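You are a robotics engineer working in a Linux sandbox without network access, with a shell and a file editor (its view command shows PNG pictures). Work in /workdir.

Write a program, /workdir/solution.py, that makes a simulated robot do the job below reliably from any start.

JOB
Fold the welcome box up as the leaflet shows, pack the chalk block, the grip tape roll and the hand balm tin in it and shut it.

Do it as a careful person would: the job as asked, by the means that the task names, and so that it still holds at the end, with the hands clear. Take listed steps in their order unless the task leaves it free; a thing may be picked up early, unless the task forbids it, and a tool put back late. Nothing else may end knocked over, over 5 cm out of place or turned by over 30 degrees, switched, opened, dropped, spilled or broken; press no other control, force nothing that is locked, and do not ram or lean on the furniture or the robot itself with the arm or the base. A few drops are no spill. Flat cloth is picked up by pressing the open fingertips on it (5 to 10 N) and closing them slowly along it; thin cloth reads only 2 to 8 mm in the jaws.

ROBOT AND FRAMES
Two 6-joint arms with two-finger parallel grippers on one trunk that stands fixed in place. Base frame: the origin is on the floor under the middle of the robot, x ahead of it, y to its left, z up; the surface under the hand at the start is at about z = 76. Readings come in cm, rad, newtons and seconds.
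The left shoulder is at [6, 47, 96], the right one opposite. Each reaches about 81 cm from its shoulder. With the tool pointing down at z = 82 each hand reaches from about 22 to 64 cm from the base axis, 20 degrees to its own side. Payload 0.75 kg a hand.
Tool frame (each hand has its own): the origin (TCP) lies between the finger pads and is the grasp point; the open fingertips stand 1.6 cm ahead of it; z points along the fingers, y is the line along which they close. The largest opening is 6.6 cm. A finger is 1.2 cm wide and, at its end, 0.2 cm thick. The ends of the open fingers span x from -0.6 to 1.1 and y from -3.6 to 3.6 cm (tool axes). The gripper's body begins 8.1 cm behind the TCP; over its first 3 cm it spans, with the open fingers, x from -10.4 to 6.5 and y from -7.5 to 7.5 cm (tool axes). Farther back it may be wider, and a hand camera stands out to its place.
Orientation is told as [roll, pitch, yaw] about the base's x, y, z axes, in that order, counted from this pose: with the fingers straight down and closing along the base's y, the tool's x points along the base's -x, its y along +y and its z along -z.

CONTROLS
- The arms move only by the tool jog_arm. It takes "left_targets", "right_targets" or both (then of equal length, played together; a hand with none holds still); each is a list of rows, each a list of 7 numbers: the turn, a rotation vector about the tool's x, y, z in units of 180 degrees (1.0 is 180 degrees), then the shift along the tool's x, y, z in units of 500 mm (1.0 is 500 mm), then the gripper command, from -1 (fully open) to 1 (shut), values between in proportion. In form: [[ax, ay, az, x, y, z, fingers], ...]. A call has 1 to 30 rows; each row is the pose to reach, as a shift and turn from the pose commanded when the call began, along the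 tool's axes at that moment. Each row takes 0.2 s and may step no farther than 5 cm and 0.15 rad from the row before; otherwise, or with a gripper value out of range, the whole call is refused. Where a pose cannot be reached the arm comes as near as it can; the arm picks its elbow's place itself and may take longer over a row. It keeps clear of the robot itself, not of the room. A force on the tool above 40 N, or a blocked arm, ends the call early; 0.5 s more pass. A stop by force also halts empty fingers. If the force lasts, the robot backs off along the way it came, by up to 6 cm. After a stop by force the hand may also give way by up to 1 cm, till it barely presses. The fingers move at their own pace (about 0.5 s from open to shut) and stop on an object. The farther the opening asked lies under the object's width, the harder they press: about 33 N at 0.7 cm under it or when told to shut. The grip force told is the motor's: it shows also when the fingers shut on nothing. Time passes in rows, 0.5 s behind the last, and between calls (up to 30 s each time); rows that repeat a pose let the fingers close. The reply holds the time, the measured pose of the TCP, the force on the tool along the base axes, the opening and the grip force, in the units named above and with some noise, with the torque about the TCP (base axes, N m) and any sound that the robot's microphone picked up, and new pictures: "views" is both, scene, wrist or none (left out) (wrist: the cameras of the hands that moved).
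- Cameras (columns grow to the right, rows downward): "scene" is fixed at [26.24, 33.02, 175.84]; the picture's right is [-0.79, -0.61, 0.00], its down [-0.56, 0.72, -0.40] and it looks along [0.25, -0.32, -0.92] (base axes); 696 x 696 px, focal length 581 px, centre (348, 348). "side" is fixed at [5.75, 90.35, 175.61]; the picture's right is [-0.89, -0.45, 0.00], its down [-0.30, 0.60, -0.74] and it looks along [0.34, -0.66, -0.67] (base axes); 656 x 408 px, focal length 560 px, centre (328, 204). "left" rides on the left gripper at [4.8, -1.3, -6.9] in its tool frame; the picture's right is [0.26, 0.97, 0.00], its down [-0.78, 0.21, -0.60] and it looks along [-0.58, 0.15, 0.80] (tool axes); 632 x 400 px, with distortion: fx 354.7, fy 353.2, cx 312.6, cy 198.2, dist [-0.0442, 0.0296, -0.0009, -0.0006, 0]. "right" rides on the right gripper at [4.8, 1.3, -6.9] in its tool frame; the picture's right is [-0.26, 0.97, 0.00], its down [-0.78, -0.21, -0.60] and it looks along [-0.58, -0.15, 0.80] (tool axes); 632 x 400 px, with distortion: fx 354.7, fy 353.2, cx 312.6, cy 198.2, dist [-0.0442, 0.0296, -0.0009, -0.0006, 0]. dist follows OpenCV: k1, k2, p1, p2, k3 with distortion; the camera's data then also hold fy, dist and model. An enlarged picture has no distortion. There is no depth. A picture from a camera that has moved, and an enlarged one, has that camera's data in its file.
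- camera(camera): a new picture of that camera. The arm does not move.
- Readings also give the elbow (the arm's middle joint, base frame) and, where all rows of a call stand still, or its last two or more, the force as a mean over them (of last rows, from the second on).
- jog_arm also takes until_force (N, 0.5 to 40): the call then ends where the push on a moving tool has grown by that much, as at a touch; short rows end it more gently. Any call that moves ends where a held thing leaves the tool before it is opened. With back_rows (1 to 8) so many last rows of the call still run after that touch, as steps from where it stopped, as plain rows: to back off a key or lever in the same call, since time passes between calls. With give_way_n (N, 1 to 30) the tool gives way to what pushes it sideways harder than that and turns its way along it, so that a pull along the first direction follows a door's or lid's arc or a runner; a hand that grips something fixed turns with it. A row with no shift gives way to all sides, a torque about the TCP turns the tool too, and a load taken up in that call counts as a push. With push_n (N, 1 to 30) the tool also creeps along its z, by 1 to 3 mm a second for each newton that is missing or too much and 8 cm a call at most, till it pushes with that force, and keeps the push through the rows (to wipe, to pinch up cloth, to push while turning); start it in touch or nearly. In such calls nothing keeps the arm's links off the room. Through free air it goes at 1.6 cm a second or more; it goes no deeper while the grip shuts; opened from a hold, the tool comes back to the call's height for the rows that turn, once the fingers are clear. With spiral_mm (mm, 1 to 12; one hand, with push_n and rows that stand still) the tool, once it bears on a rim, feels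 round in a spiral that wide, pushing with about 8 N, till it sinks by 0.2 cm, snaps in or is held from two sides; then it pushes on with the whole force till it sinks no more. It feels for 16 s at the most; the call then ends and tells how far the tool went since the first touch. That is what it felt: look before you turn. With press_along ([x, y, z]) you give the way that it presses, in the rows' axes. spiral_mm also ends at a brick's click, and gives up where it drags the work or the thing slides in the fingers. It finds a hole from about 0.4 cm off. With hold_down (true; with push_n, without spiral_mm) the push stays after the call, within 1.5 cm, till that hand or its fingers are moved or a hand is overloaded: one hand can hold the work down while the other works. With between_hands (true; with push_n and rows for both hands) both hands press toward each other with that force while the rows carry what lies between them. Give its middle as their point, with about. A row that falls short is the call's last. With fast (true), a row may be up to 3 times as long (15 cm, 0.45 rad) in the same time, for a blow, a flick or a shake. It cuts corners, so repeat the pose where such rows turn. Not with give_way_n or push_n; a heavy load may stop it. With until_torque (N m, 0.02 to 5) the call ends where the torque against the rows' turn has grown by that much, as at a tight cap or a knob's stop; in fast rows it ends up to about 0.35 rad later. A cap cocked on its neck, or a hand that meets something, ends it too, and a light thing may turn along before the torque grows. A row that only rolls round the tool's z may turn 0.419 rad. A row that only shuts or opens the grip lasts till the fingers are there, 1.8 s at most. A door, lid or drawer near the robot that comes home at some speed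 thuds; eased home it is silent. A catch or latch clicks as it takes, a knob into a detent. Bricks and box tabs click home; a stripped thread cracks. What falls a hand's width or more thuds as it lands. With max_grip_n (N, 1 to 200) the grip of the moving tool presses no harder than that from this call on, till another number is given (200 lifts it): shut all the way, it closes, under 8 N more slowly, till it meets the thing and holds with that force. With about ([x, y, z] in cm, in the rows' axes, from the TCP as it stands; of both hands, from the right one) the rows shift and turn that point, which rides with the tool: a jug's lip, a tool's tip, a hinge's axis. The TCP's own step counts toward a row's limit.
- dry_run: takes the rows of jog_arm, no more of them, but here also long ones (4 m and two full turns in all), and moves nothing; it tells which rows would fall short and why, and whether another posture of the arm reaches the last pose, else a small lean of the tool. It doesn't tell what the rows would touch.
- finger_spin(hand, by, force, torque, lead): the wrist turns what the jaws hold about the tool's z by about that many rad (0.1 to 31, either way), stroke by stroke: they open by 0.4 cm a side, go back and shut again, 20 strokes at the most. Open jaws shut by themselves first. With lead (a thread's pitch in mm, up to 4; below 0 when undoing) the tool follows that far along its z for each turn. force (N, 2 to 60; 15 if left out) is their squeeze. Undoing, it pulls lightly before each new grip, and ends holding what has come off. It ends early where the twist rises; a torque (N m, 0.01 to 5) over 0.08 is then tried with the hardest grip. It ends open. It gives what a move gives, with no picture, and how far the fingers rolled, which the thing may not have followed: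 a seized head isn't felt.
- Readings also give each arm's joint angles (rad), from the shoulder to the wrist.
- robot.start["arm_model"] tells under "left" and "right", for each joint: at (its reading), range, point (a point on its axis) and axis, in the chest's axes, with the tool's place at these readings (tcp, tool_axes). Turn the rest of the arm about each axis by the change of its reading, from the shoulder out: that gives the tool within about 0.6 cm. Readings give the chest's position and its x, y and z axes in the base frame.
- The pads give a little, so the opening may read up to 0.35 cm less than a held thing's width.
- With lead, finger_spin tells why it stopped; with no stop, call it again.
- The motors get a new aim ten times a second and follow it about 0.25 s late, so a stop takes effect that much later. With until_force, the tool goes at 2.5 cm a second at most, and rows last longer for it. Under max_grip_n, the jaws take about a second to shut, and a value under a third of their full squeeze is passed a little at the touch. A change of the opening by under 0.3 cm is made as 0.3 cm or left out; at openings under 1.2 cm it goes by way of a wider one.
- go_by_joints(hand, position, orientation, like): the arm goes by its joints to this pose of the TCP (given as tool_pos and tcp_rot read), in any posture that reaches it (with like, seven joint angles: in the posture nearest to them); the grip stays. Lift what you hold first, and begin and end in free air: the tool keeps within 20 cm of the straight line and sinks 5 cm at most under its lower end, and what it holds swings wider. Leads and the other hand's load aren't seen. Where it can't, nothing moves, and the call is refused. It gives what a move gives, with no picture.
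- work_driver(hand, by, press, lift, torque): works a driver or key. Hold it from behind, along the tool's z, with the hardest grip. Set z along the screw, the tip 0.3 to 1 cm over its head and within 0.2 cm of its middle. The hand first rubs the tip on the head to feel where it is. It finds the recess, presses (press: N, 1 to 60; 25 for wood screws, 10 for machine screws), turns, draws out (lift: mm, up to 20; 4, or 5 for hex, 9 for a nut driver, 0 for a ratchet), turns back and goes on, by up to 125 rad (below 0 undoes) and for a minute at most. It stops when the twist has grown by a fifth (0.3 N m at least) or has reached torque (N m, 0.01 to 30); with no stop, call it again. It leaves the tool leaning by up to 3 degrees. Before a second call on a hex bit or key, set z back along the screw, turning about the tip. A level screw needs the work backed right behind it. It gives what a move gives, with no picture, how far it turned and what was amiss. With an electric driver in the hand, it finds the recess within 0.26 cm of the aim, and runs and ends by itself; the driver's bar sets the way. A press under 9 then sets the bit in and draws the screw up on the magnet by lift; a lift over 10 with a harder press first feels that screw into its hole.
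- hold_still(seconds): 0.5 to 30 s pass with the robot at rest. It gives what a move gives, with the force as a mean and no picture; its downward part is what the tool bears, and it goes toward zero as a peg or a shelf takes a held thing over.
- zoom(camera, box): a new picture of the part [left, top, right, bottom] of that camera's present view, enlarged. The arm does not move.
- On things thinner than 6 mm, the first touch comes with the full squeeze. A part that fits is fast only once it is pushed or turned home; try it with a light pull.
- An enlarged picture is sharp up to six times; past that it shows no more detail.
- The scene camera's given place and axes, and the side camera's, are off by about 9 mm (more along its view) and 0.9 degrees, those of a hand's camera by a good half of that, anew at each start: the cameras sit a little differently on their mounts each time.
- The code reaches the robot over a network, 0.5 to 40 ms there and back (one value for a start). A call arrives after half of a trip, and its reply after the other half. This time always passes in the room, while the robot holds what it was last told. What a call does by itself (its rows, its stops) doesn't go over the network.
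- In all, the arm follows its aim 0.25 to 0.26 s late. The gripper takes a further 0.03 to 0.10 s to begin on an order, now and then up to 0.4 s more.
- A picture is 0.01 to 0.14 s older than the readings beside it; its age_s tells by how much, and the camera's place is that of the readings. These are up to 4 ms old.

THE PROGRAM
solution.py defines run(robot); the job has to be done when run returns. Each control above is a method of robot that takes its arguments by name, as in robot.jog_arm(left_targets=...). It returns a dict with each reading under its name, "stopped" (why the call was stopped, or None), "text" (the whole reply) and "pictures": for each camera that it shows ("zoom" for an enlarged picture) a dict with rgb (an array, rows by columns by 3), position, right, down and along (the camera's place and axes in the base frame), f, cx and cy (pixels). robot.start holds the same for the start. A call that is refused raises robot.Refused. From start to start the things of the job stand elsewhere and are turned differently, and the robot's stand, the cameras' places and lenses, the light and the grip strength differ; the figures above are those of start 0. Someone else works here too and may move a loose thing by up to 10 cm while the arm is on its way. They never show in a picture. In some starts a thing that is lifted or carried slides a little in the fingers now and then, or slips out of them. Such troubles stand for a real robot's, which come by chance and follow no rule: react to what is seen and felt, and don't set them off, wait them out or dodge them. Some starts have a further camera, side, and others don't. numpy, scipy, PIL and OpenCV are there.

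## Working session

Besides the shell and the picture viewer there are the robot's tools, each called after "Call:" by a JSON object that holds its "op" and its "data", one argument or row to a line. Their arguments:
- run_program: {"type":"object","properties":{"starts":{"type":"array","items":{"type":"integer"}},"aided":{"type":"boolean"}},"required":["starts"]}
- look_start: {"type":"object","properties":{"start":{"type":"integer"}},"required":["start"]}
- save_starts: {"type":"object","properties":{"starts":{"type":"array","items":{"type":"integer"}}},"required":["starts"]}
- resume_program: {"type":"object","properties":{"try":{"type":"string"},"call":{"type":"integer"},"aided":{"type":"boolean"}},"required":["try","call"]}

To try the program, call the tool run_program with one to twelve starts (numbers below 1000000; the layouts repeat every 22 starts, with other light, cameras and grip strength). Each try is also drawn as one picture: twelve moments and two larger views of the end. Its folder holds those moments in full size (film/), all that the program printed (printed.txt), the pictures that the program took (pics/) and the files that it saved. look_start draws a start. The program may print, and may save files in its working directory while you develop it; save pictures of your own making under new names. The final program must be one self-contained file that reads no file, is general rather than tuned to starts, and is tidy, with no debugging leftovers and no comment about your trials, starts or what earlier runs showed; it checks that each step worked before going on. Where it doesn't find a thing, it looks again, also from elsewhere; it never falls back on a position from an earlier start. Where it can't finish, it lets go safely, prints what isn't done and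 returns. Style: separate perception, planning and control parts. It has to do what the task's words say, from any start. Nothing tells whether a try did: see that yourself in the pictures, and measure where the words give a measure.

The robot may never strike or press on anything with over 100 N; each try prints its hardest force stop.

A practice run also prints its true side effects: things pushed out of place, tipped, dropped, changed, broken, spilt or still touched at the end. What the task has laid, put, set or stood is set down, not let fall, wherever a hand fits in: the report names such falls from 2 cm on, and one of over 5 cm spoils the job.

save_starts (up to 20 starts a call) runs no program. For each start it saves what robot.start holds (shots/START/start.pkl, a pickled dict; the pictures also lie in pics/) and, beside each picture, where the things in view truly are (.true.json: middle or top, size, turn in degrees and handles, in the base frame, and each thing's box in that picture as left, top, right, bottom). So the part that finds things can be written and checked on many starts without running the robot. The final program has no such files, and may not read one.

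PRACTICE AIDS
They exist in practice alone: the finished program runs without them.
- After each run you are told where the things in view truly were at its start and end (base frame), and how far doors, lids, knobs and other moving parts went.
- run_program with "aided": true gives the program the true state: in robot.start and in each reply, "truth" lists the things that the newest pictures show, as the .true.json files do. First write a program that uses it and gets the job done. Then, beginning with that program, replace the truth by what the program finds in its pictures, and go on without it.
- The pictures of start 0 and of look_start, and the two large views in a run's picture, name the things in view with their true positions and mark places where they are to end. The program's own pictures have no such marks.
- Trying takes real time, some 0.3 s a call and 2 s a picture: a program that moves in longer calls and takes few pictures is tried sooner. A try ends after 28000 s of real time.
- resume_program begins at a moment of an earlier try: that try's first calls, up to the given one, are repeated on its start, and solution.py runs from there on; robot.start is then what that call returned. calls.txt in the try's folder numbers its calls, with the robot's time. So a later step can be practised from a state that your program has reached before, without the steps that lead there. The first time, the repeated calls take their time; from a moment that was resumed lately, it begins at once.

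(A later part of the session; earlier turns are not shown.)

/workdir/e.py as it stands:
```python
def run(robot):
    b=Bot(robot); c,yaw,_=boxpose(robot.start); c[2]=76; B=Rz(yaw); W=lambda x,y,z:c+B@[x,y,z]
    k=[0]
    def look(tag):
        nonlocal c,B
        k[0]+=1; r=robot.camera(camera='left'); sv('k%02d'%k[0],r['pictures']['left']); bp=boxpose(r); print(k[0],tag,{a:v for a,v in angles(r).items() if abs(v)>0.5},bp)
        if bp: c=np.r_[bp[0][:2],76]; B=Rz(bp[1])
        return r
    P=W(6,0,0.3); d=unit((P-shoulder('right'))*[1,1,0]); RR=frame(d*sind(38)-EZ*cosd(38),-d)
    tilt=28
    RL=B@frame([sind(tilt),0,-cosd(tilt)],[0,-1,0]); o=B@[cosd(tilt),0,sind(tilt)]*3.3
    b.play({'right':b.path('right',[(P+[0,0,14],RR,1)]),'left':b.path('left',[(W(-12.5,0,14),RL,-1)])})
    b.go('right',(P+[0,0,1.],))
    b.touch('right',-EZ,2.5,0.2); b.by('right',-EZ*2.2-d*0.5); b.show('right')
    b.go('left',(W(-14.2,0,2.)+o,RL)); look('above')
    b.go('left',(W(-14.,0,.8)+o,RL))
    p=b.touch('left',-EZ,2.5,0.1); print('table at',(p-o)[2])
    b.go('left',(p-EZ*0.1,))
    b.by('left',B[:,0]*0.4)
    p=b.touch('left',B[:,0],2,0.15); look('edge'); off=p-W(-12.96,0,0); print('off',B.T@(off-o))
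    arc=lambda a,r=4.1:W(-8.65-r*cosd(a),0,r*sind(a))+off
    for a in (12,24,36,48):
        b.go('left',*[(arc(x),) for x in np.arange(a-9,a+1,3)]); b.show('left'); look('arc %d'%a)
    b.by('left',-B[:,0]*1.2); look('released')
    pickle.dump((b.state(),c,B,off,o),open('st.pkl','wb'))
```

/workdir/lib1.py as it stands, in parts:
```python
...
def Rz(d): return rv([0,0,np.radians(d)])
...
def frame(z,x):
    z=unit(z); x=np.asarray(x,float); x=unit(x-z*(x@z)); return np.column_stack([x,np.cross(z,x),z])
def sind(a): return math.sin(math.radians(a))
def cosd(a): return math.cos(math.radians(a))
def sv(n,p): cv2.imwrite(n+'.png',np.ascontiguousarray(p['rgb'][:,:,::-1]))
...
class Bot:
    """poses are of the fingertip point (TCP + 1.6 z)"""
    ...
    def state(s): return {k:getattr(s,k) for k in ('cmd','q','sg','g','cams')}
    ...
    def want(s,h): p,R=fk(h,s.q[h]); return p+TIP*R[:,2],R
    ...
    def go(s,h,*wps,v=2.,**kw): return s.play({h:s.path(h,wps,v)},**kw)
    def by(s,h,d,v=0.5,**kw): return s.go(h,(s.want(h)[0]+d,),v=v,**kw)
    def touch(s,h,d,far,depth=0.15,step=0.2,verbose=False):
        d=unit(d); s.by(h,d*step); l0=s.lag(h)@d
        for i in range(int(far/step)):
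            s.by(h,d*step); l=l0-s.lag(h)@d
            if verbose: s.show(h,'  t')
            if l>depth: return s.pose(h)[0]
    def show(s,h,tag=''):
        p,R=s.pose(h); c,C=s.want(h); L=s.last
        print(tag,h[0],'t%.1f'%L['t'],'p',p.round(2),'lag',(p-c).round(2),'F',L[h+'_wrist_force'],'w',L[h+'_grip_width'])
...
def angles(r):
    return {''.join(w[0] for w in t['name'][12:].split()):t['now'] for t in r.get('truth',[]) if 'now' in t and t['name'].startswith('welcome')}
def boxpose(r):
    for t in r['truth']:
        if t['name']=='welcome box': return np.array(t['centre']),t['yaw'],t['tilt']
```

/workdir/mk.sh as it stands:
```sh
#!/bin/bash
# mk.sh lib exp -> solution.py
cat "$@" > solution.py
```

Call:
{"op": "run_program", "data": {
  "starts": [0],
  "aided": true
}}

```text
start 0: the program ran to its end; ended at 34 s after 38 calls; force stops 0; side effects: welcome is still touched; picture: runs/014_start0/film.png
truly, at the start (base frame, cm): welcome box middle [43.4, 12.1, 76.1], turned -54.0 degrees; chalk block middle [54.4, -19.2, 78.3], turned 165.0 degrees; welcome box inside top [43.6, 12.2, 76.3], turned -54.0 degrees; grip tape roll middle [45.9, -16.3, 78.1], turned 161.0 degrees; hand balm tin middle [37.3, -13.4, 78.1], turned 161.0 degrees; welcome box left front ear middle [29.4, 15.1, 76.1], turned to -0.0 degrees (shut 90.0, open 0.0); welcome box inner wall middle [31.9, 3.6, 76.1], turned to 0.0 degrees (shut 90.0, open 0.0); welcome box wall top middle [33.9, 5.1, 76.1], turned to 0.0 degrees (shut 90.0, open 0.0); goods board middle [45.9, -16.3, 76.4], turned 161.0 degrees; welcome box front wall middle [35.9, 6.6, 76.1], turned to -0.0 degrees (shut 90.0, open 0.0); welcome box right front ear middle [42.1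, -2.3, 76.1], turned to -0.0 degrees (shut 90.0, open 0.0); welcome box left side middle [37.0, 20.8, 76.1], turned to 0.0 degrees (shut 90.0, open 0.0); table box left latch middle [58.7, -32.7, 87.9], turned to 148.0 degrees (shut 0.0, open 150.0); welcome box right side middle [49.8, 3.4, 76.1], turned to -0.0 degrees (shut 90.0, open 0.0); welcome box left back ear middle [44.5, 26.3, 76.1], turned to 0.0 degrees (shut 90.0, open 0.0); welcome box back wall middle [51.0, 17.6, 76.1], turned to -0.0 degrees (shut 90.0, open 0.0)
truly, at the end (base frame, cm): welcome box middle [43.9, 12.5, 76.1], turned -54.0 degrees; chalk block middle [54.4, -19.2, 78.3], turned 165.0 degrees; welcome box inside top [44.0, 12.6, 76.3], turned -54.0 degrees; grip tape roll middle [45.9, -16.3, 78.1], turned 161.0 degrees; hand balm tin middle [37.3, -13.4, 78.1], turned 161.0 degrees; welcome box right side middle [50.3, 3.8, 76.1], turned to 0.1 degrees (shut 90.0, open 0.0); welcome box left side middle [37.5, 21.2, 76.2], turned to 0.4 degrees (shut 90.0, open 0.0); welcome box right front ear middle [42.6, -1.8, 76.2], turned to 0.0 degrees (shut 90.0, open 0.0); welcome box front wall middle [36.4, 7.0, 76.2], turned to 0.0 degrees (shut 90.0, open 0.0); welcome box left back ear middle [44.9, 26.7, 76.2], turned to 0.0 degrees (shut 90.0, open 0.0); welcome box left front ear middle [29.8, 15.6, 76.2], turned to 0.0 degrees (shut 90.0, open 0.0); welcome box right back ear middle [57.7, 9.4, 76.2], turned to 0.0 degrees (shut 90.0, open 0.0); welcome box back wall middle [51.4, 18.1, 76.1], turned to 0.0 degrees (shut 90.0, open 0.0); welcome box wall top middle [34.4, 5.5, 76.2], turned to -0.0 degrees (shut 90.0, open 0.0); welcome box inner wall middle [32.4, 4.1, 76.2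], turned to -0.0 degrees (shut 90.0, open 0.0); welcome box left lid wing middle [52.9, 31.4, 76.2], turned to -0.0 degrees (shut 90.0, open 0.0)
truly, parts that move: welcome box left front ear turns from 90 (shut) to 0 (open) degrees: -0 at the start, -0 to -0 on the way, 0 at the end; welcome box inner wall turns from 90 (shut) to 0 (open) degrees: 0 at the start, 0 to 0 on the way, -0 at the end; welcome box wall top turns from 90 (shut) to 0 (open) degrees: 0 at the start, 0 to 0 on the way, -0 at the end; welcome box front wall turns from 90 (shut) to 0 (open) degrees: -0 at the start, -0 to -0 on the way, 0 at the end; welcome box right front ear turns from 90 (shut) to 0 (open) degrees: -0 at the start, -0 to -0 on the way, 0 at the end; welcome box left side turns from 90 (shut) to 0 (open) degrees: 0 at the start, 0 to 6.2 on the way, 0.4 at the end; table box left latch turns from 0 (shut) to 150 (open) degrees: 148 at the start, 148 to 148 on the way, 148 at the end; welcome box right side turns from 90 (shut) to 0 (open) degrees: -0 at the start, -0 to 0.1 on the way, 0.1 at the end
 r t13.9 p [47.34  7.69 76.55] lag [0.71 0.84 2.65] F [2.7, 3.3, 16.0] w 0.0
1 above {} (array([43.8, 12.5, 76.1]), -54.0, 0)
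table at 76.1135546615589
2 edge {} (array([43.9, 12.6, 76.1]), -54.0, 0)
off [ 0.24 -0.02  0.06]
 l t28.5 p [38.14 20.55 77.98] lag [-0.16  0.28 -0.48] F [1.3, 1.4, -9.6] w 6.59
3 arc 12 {'ls': 6.2} (array([43.9, 12.5, 76.1]), -54.0, 0)
 l t29.9 p [38.53 19.88 79.33] lag [ 0.07 -0.08  0.06] F [-0.3, -0.8, -7.5] w 6.59
4 arc 24 {} (array([43.9, 12.5, 76.1]), -54.0, 0)
 l t31.3 p [38.74 19.6  80.1 ] lag [ 0.03 -0.02  0.08] F [-0.2, 0.7, -8.1] w 6.59
5 arc 36 {} (array([43.9, 12.5, 76.1]), -54.0, 0)
 l t32.8 p [39.11 19.05 80.75] lag [ 0.06 -0.1   0.1 ] F [-1.2, -0.4, -8.0] w 6.59
6 arc 48 {} (array([43.9, 12.5, 76.1]), -54.0, 0)
7 released {} (array([43.9, 12.5, 76.1]), -54.0, 0)
```

```bash
cd /workdir && python3 - <<'E'
s=open('e.py').read()
i=s.index("    arc=lambda")
s=s[:i]+'''    h0=W(-8.65,0,0)+off
    for i in range(6):
        b.by('left',B@[0.45,0,0.5],v=0.15); b.show('left'); r=look('lift')
        if angles(r).get('ls',0)>35: break
    b.by('left',B@[-1.8,0,-1.0]); r=look('released')
    if angles(r).get('ls',0)>12:
      for a in (60,90,110,130,150):
        arc=lambda a,r=3.3:W(-8.65-r*cosd(a)-.2*sind(a),0,0.15+r*sind(a)-.2*cosd(a))+off*[1,1,0]
        a0=angles(r).get('ls',0)-12
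        b.go('left',(b.want('left')[0]-B[:,0]*0.3,),*[(arc(x),) for x in np.arange(a0,a+1,5)]); b.show('left'); r=look('arc %d'%a)
        b.go('left',*[(arc(x),) for x in np.arange(a,a-70,-5) if x>8]); r=look('back')
    b.last=robot.hold_still(seconds=10); look('later')
    pickle.dump((b.state(),c,B,off,o),open('st.pkl','wb'))
'''
open('e.py','w').write(s)
E
./mk.sh lib1.py e.py
```

```text
(no output)
```

Call:
{"op": "run_program", "data": {
  "starts": [0],
  "aided": true
}}

```text
start 0: the program ran to its end; ended at 50 s after 44 calls; force stops 0; side effects: welcome is still touched; picture: runs/015_start0/film.png
truly, at the start (base frame, cm): welcome box middle [43.4, 12.1, 76.1], turned -54.0 degrees; chalk block middle [54.4, -19.2, 78.3], turned 165.0 degrees; welcome box inside top [43.6, 12.2, 76.3], turned -54.0 degrees; grip tape roll middle [45.9, -16.3, 78.1], turned 161.0 degrees; hand balm tin middle [37.3, -13.4, 78.1], turned 161.0 degrees; welcome box left front ear middle [29.4, 15.1, 76.1], turned to -0.0 degrees (shut 90.0, open 0.0); welcome box inner wall middle [31.9, 3.6, 76.1], turned to 0.0 degrees (shut 90.0, open 0.0); welcome box wall top middle [33.9, 5.1, 76.1], turned to 0.0 degrees (shut 90.0, open 0.0); goods board middle [45.9, -16.3, 76.4], turned 161.0 degrees; welcome box front wall middle [35.9, 6.6, 76.1], turned to -0.0 degrees (shut 90.0, open 0.0); welcome box right front ear middle [42.1, -2.3, 76.1], turned to -0.0 degrees (shut 90.0, open 0.0); welcome box left side middle [37.0, 20.8, 76.1], turned to 0.0 degrees (shut 90.0, open 0.0); table box left latch middle [58.7, -32.7, 87.9], turned to 148.0 degrees (shut 0.0, open 150.0); welcome box right side middle [49.8, 3.4, 76.1], turned to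 -0.0 degrees (shut 90.0, open 0.0); welcome box left back ear middle [44.5, 26.3, 76.1], turned to 0.0 degrees (shut 90.0, open 0.0); welcome box back wall middle [51.0, 17.6, 76.1], turned to -0.0 degrees (shut 90.0, open 0.0)
truly, at the end (base frame, cm): welcome box middle [44.3, 12.1, 76.1], turned -53.0 degrees; chalk block middle [54.4, -19.2, 78.3], turned 165.0 degrees; welcome box inside top [44.5, 12.2, 76.3], turned -53.0 degrees; grip tape roll middle [45.9, -16.3, 78.1], turned 161.0 degrees; hand balm tin middle [37.3, -13.4, 78.1], turned 161.0 degrees; welcome box right side middle [50.9, 3.5, 76.1], turned to 0.1 degrees (shut 90.0, open 0.0); welcome box left side middle [37.8, 20.7, 76.2], turned to 0.1 degrees (shut 90.0, open 0.0); welcome box right front ear middle [43.3, -2.3, 76.2], turned to 0.0 degrees (shut 90.0, open 0.0); welcome box left back ear middle [45.1, 26.3, 76.2], turned to 0.0 degrees (shut 90.0, open 0.0); welcome box front wall middle [36.9, 6.4, 76.2], turned to 0.0 degrees (shut 90.0, open 0.0); welcome box left front ear middle [30.2, 14.9, 76.2], turned to -0.0 degrees (shut 90.0, open 0.0); welcome box right back ear middle [58.2, 9.1, 76.2], turned to 0.0 degrees (shut 90.0, open 0.0); welcome box back wall middle [51.7, 17.7, 76.1], turned to 0.0 degrees (shut 90.0, open 0.0); welcome box wall top middle [34.9, 4.9, 76.2], turned to -0.0 degrees (shut 90.0, open 0.0); welcome box inner wall middle [33.0, 3.4, 76.2], turned to -0.0 degrees (shut 90.0, open 0.0); welcome box left lid wing middle [53.0, 31.0, 76.2], turned to -0.0 degrees (shut 90.0, open 0.0)
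truly, parts that move: welcome box left front ear turns from 90 (shut) to 0 (open) degrees: -0 at the start, -0 to -0 on the way, -0 at the end; welcome box inner wall turns from 90 (shut) to 0 (open) degrees: 0 at the start, 0 to 0 on the way, -0 at the end; welcome box wall top turns from 90 (shut) to 0 (open) degrees: 0 at the start, 0 to 0 on the way, -0 at the end; welcome box front wall turns from 90 (shut) to 0 (open) degrees: -0 at the start, -0 to -0 on the way, 0 at the end; welcome box right front ear turns from 90 (shut) to 0 (open) degrees: -0 at the start, -0 to -0 on the way, 0 at the end; welcome box left side turns from 90 (shut) to 0 (open) degrees: 0 at the start, 0 to 5.3 on the way, 0.1 at the end; table box left latch turns from 0 (shut) to 150 (open) degrees: 148 at the start, 148 to 148 on the way, 148 at the end; welcome box right side turns from 90 (shut) to 0 (open) degrees: -0 at the start, -0 to 0.1 on the way, 0.1 at the end
 r t13.9 p [47.34  7.68 76.55] lag [0.71 0.83 2.65] F [2.7, 3.3, 16.0] w 0.0
1 above {} (array([43.8, 12.5, 76.1]), -54.0, 0)
table at 76.1489193015051
2 edge {} (array([43.9, 12.6, 76.1]), -54.0, 0)
off [ 0.25 -0.04  0.05]
 l t29.0 p [38.19 20.49 77.62] lag [-0.27  0.42 -0.48] F [-3.9, 7.8, -6.9] w 6.59
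3 lift {'ls': 1.6} (array([44. , 12.5, 76.1]), -54.0, 0)
 l t30.6 p [38.3  20.22 77.82] lag [-0.42  0.51 -0.78] F [-5.1, 5.4, -8.0] w 6.59
4 lift {'ls': 5.3} (array([44.2, 12.2, 76.1]), -53.0, 0)
 l t32.2 p [38.94 19.27 79.11] lag [-0.06 -0.08  0.01] F [-0.4, 0.7, -7.3] w 6.59
5 lift {} (array([44.3, 12.1, 76.1]), -53.0, 0)
 l t33.8 p [39.33 18.86 79.71] lag [ 0.07 -0.12  0.11] F [-0.2, 0.3, -8.1] w 6.59
6 lift {} (array([44.3, 12.1, 76.1]), -53.0, 0)
 l t35.4 p [39.58 18.51 80.11] lag [ 0.05 -0.11  0.01] F [0.0, 0.8, -9.9] w 6.59
7 lift {} (array([44.3, 12.1, 76.1]), -53.0, 0)
 l t37.0 p [39.85 18.14 80.68] lag [ 0.05 -0.13  0.08] F [-0.2, 0.0, -9.1] w 6.59
8 lift {} (array([44.3, 12.1, 76.1]), -53.0, 0)
9 released {} (array([44.3, 12.1, 76.1]), -53.0, 0)
10 later {} (array([44.3, 12.1, 76.1]), -53.0, 0)
```

```bash
cd /workdir && cat > e.py <<'E'
def run(robot):
    b=Bot(robot); c,yaw,_=boxpose(robot.start); c[2]=76; B=Rz(yaw); W=lambda x,y,z:c+B@[x,y,z]
    k=[0]; h='left'
    def look(tag):
        nonlocal c,B
        k[0]+=1; r=robot.camera(camera='left'); sv('k%02d'%k[0],r['pictures']['left']); bp=boxpose(r); print(k[0],tag,{a:v for a,v in angles(r).items() if abs(v)>0.5},bp)
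        if bp: c=np.r_[bp[0][:2],76]; B=Rz(bp[1])
        return r
    RL=lambda t:B@frame([sind(t),0,-cosd(t)],[0,-1,0]); ax=lambda t:B@[cosd(t),0,sind(t)]
    b.go(h,(W(-10.7,0,10),RL(0),-1))
    z={}
    for t,s in ((-4,1),(10,-1)):
        b.go(h,(W(-10.7,0,1.4),RL(t)))
        p=b.touch(h,-EZ,2.5,0.12); z[s]=(p+s*3.3*ax(t))[2]; b.show(h); b.by(h,EZ*0.6)
    t0=np.degrees((z[1]-z[-1])/6.6); print(z,t0)
    A=W(-10.7+3.3,0,0); A[2]=z[1]
    b.go(h,(A-3.3*ax(t0)+EZ*0.3,RL(t0))); b.by(h,-EZ*0.65,v=0.2); b.show(h); look('down')
    b.go(h,(None,None,1),*[(None,)]*8,max_grip_n=7); b.show(h); print(b.last['left_gripper_force']); look('shut')
    w=b.last['left_grip_width']; A=b.want(h)[0]+w/2*ax(t0)
    for a in (10,20,30,40,50):
        b.go(h,*[(A-w/2*ax(t0-x),RL(t0-x)) for x in np.arange(a-8,a+1,2)]); b.show(h); r=look('roll %d'%a)
    b.go(h,(None,None,-1),(None,),(None,)); b.by(h,EZ*1); r=look('open')
    pickle.dump((b.state(),c,B,z),open('st.pkl','wb'))
E
./mk.sh lib1.py e.py
```

```text
(no output)
```

Call:
{"op": "run_program", "data": {
  "starts": [0],
  "aided": true
}}

```text
start 0: the program ran to its end; ended at 41 s after 36 calls; force stops 0; side effects: welcome is still touched; picture: runs/016_start0/film.png
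truly, at the start (base frame, cm): welcome box middle [43.4, 12.1, 76.1], turned -54.0 degrees; chalk block middle [54.4, -19.2, 78.3], turned 165.0 degrees; welcome box inside top [43.6, 12.2, 76.3], turned -54.0 degrees; grip tape roll middle [45.9, -16.3, 78.1], turned 161.0 degrees; hand balm tin middle [37.3, -13.4, 78.1], turned 161.0 degrees; welcome box left front ear middle [29.4, 15.1, 76.1], turned to -0.0 degrees (shut 90.0, open 0.0); welcome box inner wall middle [31.9, 3.6, 76.1], turned to 0.0 degrees (shut 90.0, open 0.0); welcome box wall top middle [33.9, 5.1, 76.1], turned to 0.0 degrees (shut 90.0, open 0.0); goods board middle [45.9, -16.3, 76.4], turned 161.0 degrees; welcome box front wall middle [35.9, 6.6, 76.1], turned to -0.0 degrees (shut 90.0, open 0.0); welcome box right front ear middle [42.1, -2.3, 76.1], turned to -0.0 degrees (shut 90.0, open 0.0); welcome box left side middle [37.0, 20.8, 76.1], turned to 0.0 degrees (shut 90.0, open 0.0); table box left latch middle [58.7, -32.7, 87.9], turned to 148.0 degrees (shut 0.0, open 150.0); welcome box right side middle [49.8, 3.4, 76.1], turned to -0.0 degrees (shut 90.0, open 0.0); welcome box left back ear middle [44.5, 26.3, 76.1], turned to 0.0 degrees (shut 90.0, open 0.0); welcome box back wall middle [51.0, 17.6, 76.1], turned to -0.0 degrees (shut 90.0, open 0.0)
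truly, at the end (base frame, cm): welcome box middle [44.1, 11.3, 76.2], turned -54.0 degrees; chalk block middle [54.4, -19.2, 78.3], turned 165.0 degrees; welcome box inside top [44.2, 11.4, 76.3], turned -54.0 degrees; grip tape roll middle [45.9, -16.3, 78.1], turned 161.0 degrees; hand balm tin middle [37.3, -13.4, 78.1], turned 161.0 degrees; welcome box left side middle [37.8, 20.1, 76.2], turned to 0.6 degrees (shut 90.0, open 0.0); welcome box left front ear middle [30.0, 14.5, 76.2], turned to 0.3 degrees (shut 90.0, open 0.0); welcome box left back ear middle [45.3, 25.5, 76.3], turned to 0.2 degrees (shut 90.0, open 0.0); welcome box front wall middle [36.5, 5.8, 76.1], turned to 0.4 degrees (shut 90.0, open 0.0); welcome box back wall middle [51.6, 16.7, 76.2], turned to -0.5 degrees (shut 90.0, open 0.0); welcome box wall top middle [34.5, 4.4, 76.2], turned to -0.0 degrees (shut 90.0, open 0.0); welcome box inner wall middle [32.5, 2.9, 76.2], turned to -0.0 degrees (shut 90.0, open 0.0); welcome box left lid wing middle [53.3, 30.0, 76.2], turned to 0.1 degrees (shut 90.0, open 0.0); welcome box right side middle [50.4, 2.5, 76.2], turned to 0.1 degrees (shut 90.0, open 0.0); welcome box lid middle [58.8, 21.9, 76.2], turned to 0.0 degrees (shut 90.0, open 0.0); welcome box right front ear middle [42.7, -3.0, 76.2], turned to 0.5 degrees (shut 90.0, open 0.0)
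truly, parts that move: welcome box left front ear turns from 90 (shut) to 0 (open) degrees: -0 at the start, -0 to 0.3 on the way, 0.3 at the end; welcome box inner wall turns from 90 (shut) to 0 (open) degrees: 0 at the start, 0 to 0 on the way, -0 at the end; welcome box wall top turns from 90 (shut) to 0 (open) degrees: 0 at the start, 0 to 0 on the way, -0 at the end; welcome box front wall turns from 90 (shut) to 0 (open) degrees: -0 at the start, -0 to 0.4 on the way, 0.4 at the end; welcome box right front ear turns from 90 (shut) to 0 (open) degrees: -0 at the start, -0 to 0.5 on the way, 0.5 at the end; welcome box left side turns from 90 (shut) to 0 (open) degrees: 0 at the start, 0 to 0.6 on the way, 0.6 at the end; table box left latch turns from 0 (shut) to 150 (open) degrees: 148 at the start, 148 to 148 on the way, 148 at the end; welcome box right side turns from 90 (shut) to 0 (open) degrees: -0 at the start, -0 to 0.1 on the way, 0.1 at the end
 l t11.6 p [37.06 20.68 76.46] lag [-0.05 -0.08  0.26] F [-0.7, 2.5, 11.0] w 6.55
 l t18.0 p [37.1  20.88 76.61] lag [-0.01  0.12  0.21] F [-0.1, 0.3, 15.1] w 6.59
{1: np.float64(76.23350859479363), -1: np.float64(76.04168106277127)} 1.6652890877714843
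 l t21.8 p [37.21 20.71 76.25] lag [ 0.1  -0.05  0.46] F [1.9, -0.5, 16.3] w 6.59
1 down {} (array([43.5, 12. , 76.1]), -54.0, 0)
 l t29.0 p [36.92 21.13 76.19] lag [-0.19  0.38  0.4 ] F [-6.1, 6.3, 20.7] w 5.54
4.5
2 shut {} (array([43.5, 12. , 76.1]), -54.0, 0)
 l t30.8 p [37.43 20.49 76.59] lag [ 0.3  -0.24  0.32] F [-6.7, 7.1, 4.9] w 4.0
3 roll 10 {} (array([43.5, 12. , 76.2]), -54.0, 0)
 l t32.5 p [37.35 20.55 76.84] lag [ 0.16 -0.09  0.1 ] F [-8.4, 8.6, 2.3] w 1.37
4 roll 20 {} (array([42.9, 12.5, 76.1]), -55.0, 0)
 l t34.1 p [37.39 20.43 77.11] lag [ 0.05 -0.08 -0.07] F [-11.1, 10.9, 2.2] w 0.0
5 roll 30 {} (array([42.9, 12.5, 76.1]), -55.0, 0)
 l t35.7 p [37.61 20.24 77.55] lag [ 0.12 -0.06 -0.04] F [-13.1, 12.6, 3.8] w 0.0
6 roll 40 {} (array([42.9, 12.5, 76.1]), -55.0, 0)
 l t37.4 p [37.74 19.98 77.91] lag [ 0.05 -0.04 -0.03] F [-15.5, 15.5, 4.3] w 0.0
7 roll 50 {} (array([42.9, 12.5, 76.1]), -55.0, 0)
8 open {'ls': 0.6} (array([44.1, 11.3, 76.2]), -54.0, 0)
```

```bash
cd /workdir && ls && cat lib1.py && cat e.py
```

```text
e.py
fitarm.py
lib0.py
lib1.py
mk.sh
montage.py
pics
plot.py
rect.py
runs
shots
solution.py
start0
v
import numpy as np, cv2, json, pickle, math
from scipy.spatial.transform import Rotation as Rot
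np.set_printoptions(precision=2,suppress=True,linewidth=170)
R0=np.diag([-1.,1,-1]); EZ=np.array([0,0,1.]); HANDS=('left','right')
def rv(v): return Rot.from_rotvec(v).as_matrix()
def lg(R): return Rot.from_matrix(R).as_rotvec()
def Rz(d): return rv([0,0,np.radians(d)])
def unit(v): v=np.asarray(v,float); return v/np.linalg.norm(v)
def frame(z,x):
    z=unit(z); x=np.asarray(x,float); x=unit(x-z*(x@z)); return np.column_stack([x,np.cross(z,x),z])
def sind(a): return math.sin(math.radians(a))
def cosd(a): return math.cos(math.radians(a))
def sv(n,p): cv2.imwrite(n+'.png',np.ascontiguousarray(p['rgb'][:,:,::-1]))
def proj(p,X):
    d=np.asarray(X)-p['position']; z=d@p['along']
    return np.stack([p['f']*(d@p['right'])/z+p['cx'],p['f']*(d@p['down'])/z+p['cy']],-1)
SIDE={'left':-1,'right':1}
UP,FORE,HAND,KINK,TIP=math.hypot(30,6),30.,20.,math.atan2(6,30),1.6
def _ry(a): c,s=math.cos(a),math.sin(a); return np.array([[c,0,s],[0,1,0],[-s,0,c]])
def _rz(a): c,s=math.cos(a),math.sin(a); return np.array([[c,-s,0],[s,c,0],[0,0,1]])
def shoulder(h): return np.array([6.,-47*SIDE[h],96.])
def fk(h,q):
    s=SIDE[h]; A=_rz(s*q[0]); F=A@_ry(q[1]+q[2]); R=F@_rz(s*q[3])@_ry(q[4])@_rz(s*q[5])
    return shoulder(h)+UP*(A@_ry(q[1]+KINK))[:,2]+FORE*F[:,2]+HAND*R[:,2],R
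def ik(h,p,R,near=None):
    s=SIDE[h]; w=p-HAND*R[:,2]-shoulder(h); d=np.linalg.norm(w)
    if d>UP+FORE: return None
    az=math.atan2(w[1],w[0]); e=math.acos((d*d-UP*UP-FORE*FORE)/(2*UP*FORE))
    a=math.atan2(math.hypot(w[0],w[1]),w[2])-math.atan2(FORE*math.sin(e),UP+FORE*math.cos(e))
    M=(_rz(az)@_ry(a+e)).T@R
    q=np.array([s*az,a-KINK,e+KINK,s*math.atan2(M[1,2],M[0,2]),math.acos(min(1,M[2,2])),s*math.atan2(M[2,1],-M[2,0])])
    if near is not None:
        alt=q+[0,0,0,np.pi,-2*q[4],np.pi]
        c=[near+(x-near+np.pi)%(2*np.pi)-np.pi for x in (q,alt)]
        q=min(c,key=lambda x:np.abs(x-near).sum())
    return q
def joints(r,h): return np.delete(np.array(r[h+'_joint angles'],float),2)
def rpy(R): return [float(x) for x in Rot.from_matrix(R@R0).as_euler('xyz')]
def slack(h,q):
    R=fk(h,q)[1]; s=SIDE[h]; t=R[0,2]*math.cos(s*q[0])+R[1,2]*math.sin(s*q[0])
    g2=math.sin(q[1]+q[2])+0.35*t; g1=0.55*math.sin(q[1]+KINK)+0.45*g2
    return np.array([0,.0018-.0348*g1,-.0038-.0022*g2,0,0,0]),np.array([.0026,.0064+.0175*g1,.0089-.0013*g2,.0031,.0041,.0028])
class Bot:
    """poses are of the fingertip point (TCP + 1.6 z)"""
    def __init__(s,robot,state=None):
        s.r=robot; s.last=robot.start; s.cams=dict(robot.start.get('pictures',{})); s.log=[]
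        if state:
            s.__dict__.update(state); return
        s.cmd={}; s.q={}; s.sg={}; s.g={}
        for h in HANDS:
            p,R=s.tcp(h); s.g[h]=-1.; s.jump(h,p+[0,0,1]+TIP*R[:,2],R0)
    def say(s):
        for l in s.last['text'].split('\n'):
            if not l.startswith(('t:','left_','right_','chest','left joints allow','right joints allow','stops so far')): print('   >>',l[:300])
    def dry(s,h,p,Q):
        c,R=s.cmd[h]; q=np.asarray(p,float)-TIP*Q[:,2]
        return s.r.dry_run(**{h+'_targets':[[float(x) for x in (*(lg(R.T@Q)/np.pi),*(R.T@(q-c)/50),s.g[h])]]})['text']
    def state(s): return {k:getattr(s,k) for k in ('cmd','q','sg','g','cams')}
    def jump(s,h,p,R):
        p=np.asarray(p,float)-TIP*R[:,2]
        s.last=s.r.go_by_joints(hand=h,position=[float(x) for x in p],orientation=rpy(R)); s.cmd[h]=(p,R); s.sync(h)
    def sync(s,h):
        n=joints(s.last,h); s.q[h]=ik(h,*s.tcp(h),n); sag,de=slack(h,s.q[h]); s.sg[h]=np.clip((ik(h,*s.cmd[h],n)-s.q[h]-sag)/de,-1,1)
    def tcp(s,h):
        return np.array(s.last[h+'_tool_pos'],float), Rot.from_euler('xyz',s.last[h+'_tcp_rot']).as_matrix()@R0
    def pose(s,h): p,R=s.tcp(h); return p+TIP*R[:,2],R
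    def want(s,h): p,R=fk(h,s.q[h]); return p+TIP*R[:,2],R
    def lag(s,h): return s.pose(h)[0]-s.want(h)[0]
    def path(s,h,wps,v=2.,w=0.11):
        p,R=s.want(h); g=s.g[h]; out=[]
        for wp in wps:
            q=np.array(wp[0],float) if wp[0] is not None else p; Q=wp[1] if len(wp)>1 and wp[1] is not None else R
            if len(wp)>2 and wp[2] is not None: g=wp[2]
            d=lg(R.T@Q); n=max(1,math.ceil(np.linalg.norm(q-p)/v),math.ceil(np.linalg.norm(d)/w))
            for i in range(1,n+1): out.append((p+(q-p)*i/n,R@rv(d*i/n),g))
            p,R=q,Q
        return out
    def rows(s,h,path):
        q,sg=s.q[h],s.sg[h]; out=[]; g0=s.g[h]
        for p,R,g in path:
            n=ik(h,p-TIP*R[:,2],R,q)
            if n is None: raise RuntimeError('reach %s %s'%(h,p))
            sag,de=slack(h,n); new=np.clip(sg+(n-q)/4e-4,-1,1)
            if np.abs((new-sg)*de).max()>0.012:
                a,d=slack(h,q); out.append((fk(h,q+a+d*new),g0,q,new))
            q,sg,g0=n,new,g; out.append((fk(h,q+sag+de*sg),g,q,sg))
        return out
    def play(s,paths,**kw):
        rows={h:s.rows(h,v) for h,v in paths.items()}; n=max(len(v) for v in rows.values())
        rows={h:v+[v[-1]]*(n-len(v)) for h,v in rows.items()}
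        for i in range(0,n,30):
            a={}
            for h,v in rows.items():
                p,R=s.cmd[h]
                a[h+'_targets']=[[float(x) for x in (*(lg(R.T@Q)/np.pi),*(R.T@(q-p)/50),g)] for (q,Q),g,_,_ in v[i:i+30]]
            k=dict(kw)
            if i+30<n: k.pop('views',None)
            s.last=s.r.jog_arm(**a,**k); s.say()
            for h,v in rows.items():
                s.cmd[h],s.g[h],s.q[h],s.sg[h]=v[i:i+30][-1]
                if s.last['stopped']: s.cmd[h]=s.tcp(h); s.sync(h)
                s.log.append((h,s.last['t'],s.q[h],s.sg[h],s.tcp(h),s.last[h+'_wrist_force'],s.last[h+'_moment']))
            if s.last['stopped']: print('STOP',s.last['stopped']); break
        return s.last
    def go(s,h,*wps,v=2.,**kw): return s.play({h:s.path(h,wps,v)},**kw)
    def by(s,h,d,v=0.5,**kw): return s.go(h,(s.want(h)[0]+d,),v=v,**kw)
    def touch(s,h,d,far,depth=0.15,step=0.2,verbose=False):
        d=unit(d); s.by(h,d*step); l0=s.lag(h)@d
        for i in range(int(far/step)):
            s.by(h,d*step); l=l0-s.lag(h)@d
            if verbose: s.show(h,'  t')
            if l>depth: return s.pose(h)[0]
    def show(s,h,tag=''):
        p,R=s.pose(h); c,C=s.want(h); L=s.last
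        print(tag,h[0],'t%.1f'%L['t'],'p',p.round(2),'lag',(p-c).round(2),'F',L[h+'_wrist_force'],'w',L[h+'_grip_width'])
    def zoom(s,cam,X,rad,name=None):
        c=s.cams[cam]; u=proj(c,X); k=c['f']*rad/np.linalg.norm(np.asarray(X)-c['position']); H,W=c['rgb'].shape[:2]
        kx=k*max(1,W/H)
        r=s.r.zoom(camera=cam,box=[int(max(0,u[0]-kx)),int(max(0,u[1]-k)),int(min(W,u[0]+kx)),int(min(H,u[1]+k))])
        if name: sv(name,r['pictures']['zoom'])
        return r
def angles(r):
    return {''.join(w[0] for w in t['name'][12:].split()):t['now'] for t in r.get('truth',[]) if 'now' in t and t['name'].startswith('welcome')}
def boxpose(r):
    for t in r['truth']:
        if t['name']=='welcome box': return np.array(t['centre']),t['yaw'],t['tilt']
def run(robot):
    b=Bot(robot); c,yaw,_=boxpose(robot.start); c[2]=76; B=Rz(yaw); W=lambda x,y,z:c+B@[x,y,z]
    k=[0]; h='left'
    def look(tag):
        nonlocal c,B
        k[0]+=1; r=robot.camera(camera='left'); sv('k%02d'%k[0],r['pictures']['left']); bp=boxpose(r); print(k[0],tag,{a:v for a,v in angles(r).items() if abs(v)>0.5},bp)
        if bp: c=np.r_[bp[0][:2],76]; B=Rz(bp[1])
        return r
    RL=lambda t:B@frame([sind(t),0,-cosd(t)],[0,-1,0]); ax=lambda t:B@[cosd(t),0,sind(t)]
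    b.go(h,(W(-10.7,0,10),RL(0),-1))
    z={}
    for t,s in ((-4,1),(10,-1)):
        b.go(h,(W(-10.7,0,1.4),RL(t)))
        p=b.touch(h,-EZ,2.5,0.12); z[s]=(p+s*3.3*ax(t))[2]; b.show(h); b.by(h,EZ*0.6)
    t0=np.degrees((z[1]-z[-1])/6.6); print(z,t0)
    A=W(-10.7+3.3,0,0); A[2]=z[1]
    b.go(h,(A-3.3*ax(t0)+EZ*0.3,RL(t0))); b.by(h,-EZ*0.65,v=0.2); b.show(h); look('down')
    b.go(h,(None,None,1),*[(None,)]*8,max_grip_n=7); b.show(h); print(b.last['left_gripper_force']); look('shut')
    w=b.last['left_grip_width']; A=b.want(h)[0]+w/2*ax(t0)
    for a in (10,20,30,40,50):
        b.go(h,*[(A-w/2*ax(t0-x),RL(t0-x)) for x in np.arange(a-8,a+1,2)]); b.show(h); r=look('roll %d'%a)
    b.go(h,(None,None,-1),(None,),(None,)); b.by(h,EZ*1); r=look('open')
    pickle.dump((b.state(),c,B,z),open('st.pkl','wb'))
```

```bash
cd /workdir && ls runs runs/016_start0 start0 start0/pics shots/0 shots/0/pics && cat shots/0/pics/000_scene.true.json | head -150
```

```text
runs:
003_start15
004_start14
005_start14
006_start14
006_start3
007_start14
008_start14
009_start14
010_start14
011_start0
012_start0
013_start0
014_start0
015_start0
016_start0

runs/016_start0:
calls.txt
film
film.png
k01.png
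k02.png
k03.png
k04.png
k05.png
k06.png
k07.png
k08.png
pics
printed.txt
solution.py
st.pkl

shots/0:
pics
start.pkl

shots/0/pics:
000_left.json
000_left.png
000_left.true.json
000_right.json
000_right.png
000_right.true.json
000_scene.json
000_scene.png
000_scene.true.json
000_side.json
000_side.png
000_side.true.json

start0:
pics

start0/pics:
000_left.json
000_left.png
000_right.json
000_right.png
000_scene.json
000_scene.png
000_side.json
000_side.png
{"time_s": 0.0, "things": [{"name": "welcome box", "centre": [43.4, 12.1, 76.1], "size": [17.3, 14.3, 0.3], "yaw": -54.0, "tilt": 0, "foot_top_z": [76.0, 76.3], "box": [302, 383, 386, 482]}, {"name": "chalk block", "centre": [54.4, -19.2, 78.3], "size": [5.0, 4.0, 2.8], "yaw": 165.0, "tilt": 0, "foot_top_z": [76.9, 79.7], "box": [384, 252, 416, 287]}, {"name": "welcome box inside", "top": [43.6, 12.2, 76.3], "size": [14.6, 10.6], "yaw": -54.0}, {"name": "grip tape roll", "centre": [45.9, -16.3, 78.1], "size": [4.5, 4.6, 2.5], "yaw": 161.0, "tilt": 0, "foot_top_z": [76.9, 79.4], "box": [414, 291, 440, 318]}, {"name": "hand balm tin", "centre": [37.3, -13.4, 78.1], "size": [4.7, 4.7, 2.4], "yaw": 161.0, "tilt": 0, "foot_top_z": [76.9, 79.3], "box": [443, 327, 471, 354]}, {"name": "welcome box left front ear", "centre": [29.4, 15.1, 76.1], "handles": [[28.2, 13.2, 76.1]], "moves": "turns", "axis": [-0.59, 0.81, 0.0], "pivot": [31.5, 16.8, 76.1], "now": -0.0, "shut_open": [90.0, 0.0], "box": [384, 483, 418, 507]}, {"name": "welcome box inner wall", "centre": [31.9, 3.6, 76.1], "handles": [[30.9, 2.9, 76.1]], "moves": "turns", "axis": [-0.59, 0.81, 0.0], "pivot": [33.6, 4.9, 76.1], "now": 0.0, "shut_open": [90.0, 0.0], "box": [414, 397, 439, 481]}, {"name": "welcome box wall top", "centre": [33.9, 5.1, 76.1], "moves": "turns",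 "axis": [-0.59, 0.81, 0.0], "pivot": [34.2, 5.3, 76.1], "now": 0.0, "shut_open": [90.0, 0.0], "box": [410, 400, 415, 481]}, {"name": "goods board", "centre": [45.9, -16.3, 76.4], "size": [27.0, 9.0, 0.9], "yaw": 161.0, "tilt": 0, "foot_top_z": [76.0, 76.9], "box": [367, 247, 489, 376]}, {"name": "welcome box front wall", "centre": [35.9, 6.6, 76.1], "moves": "turns", "axis": [-0.59, 0.81, 0.0], "pivot": [37.7, 7.8, 76.1], "now": -0.0, "shut_open": [90.0, 0.0], "box": [386, 385, 412, 483]}, {"name": "welcome box right front ear", "centre": [42.1, -2.3, 76.1], "handles": [[40.2, -3.2, 76.1]], "moves": "turns", "axis": [-0.59, 0.81, 0.0], "pivot": [44.4, -0.7, 76.1], "now": -0.0, "shut_open": [90.0, 0.0]}, {"name": "welcome box left side", "centre": [37.0, 20.8, 76.1], "moves": "turns", "axis": [0.81, 0.59, 0.0], "pivot": [38.3, 19.1, 76.1], "now": 0.0, "shut_open": [90.0, 0.0], "box": [302, 479, 385, 508]}, {"name": "table box left latch", "centre": [58.7, -32.7, 87.9], "handles": [[58.7, -32.8, 87.1]], "moves": "turns", "axis": [-1.0, -0.02, 0.0], "pivot": [58.7, -33.4, 89.8], "now": 148.0, "shut_open": [0.0, 150.0], "box": [407, 160, 451, 196]}, {"name": "welcome box right side", "centre": [49.8, 3.4, 76.1], "moves": "turns", "axis": [-0.81, -0.59, 0.0], "pivot": [48.6, 5.1, 76.1], "now": -0.0, "shut_open": [90.0, 0.0], "box": [309, 361, 385, 385]}, {"name": "welcome box left back ear", "centre": [44.5, 26.3, 76.1], "handles": [[46.5, 26.6, 76.1]], "moves": "turns", "axis": [0.59, -0.81, 0.0], "pivot": [42.5, 24.9, 76.1], "now": 0.0, "shut_open": [90.0, 0.0], "box": [273, 481, 304, 504]}, {"name": "welcome box back wall", "centre": [51.0, 17.6, 76.1], "moves": "turns", "axis": [0.59, -0.81, 0.0], "pivot": [49.2, 16.3, 76.1], "now": -0.0, "shut_open": [90.0, 0.0], "box":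 [276, 383, 307, 480]}]}
```

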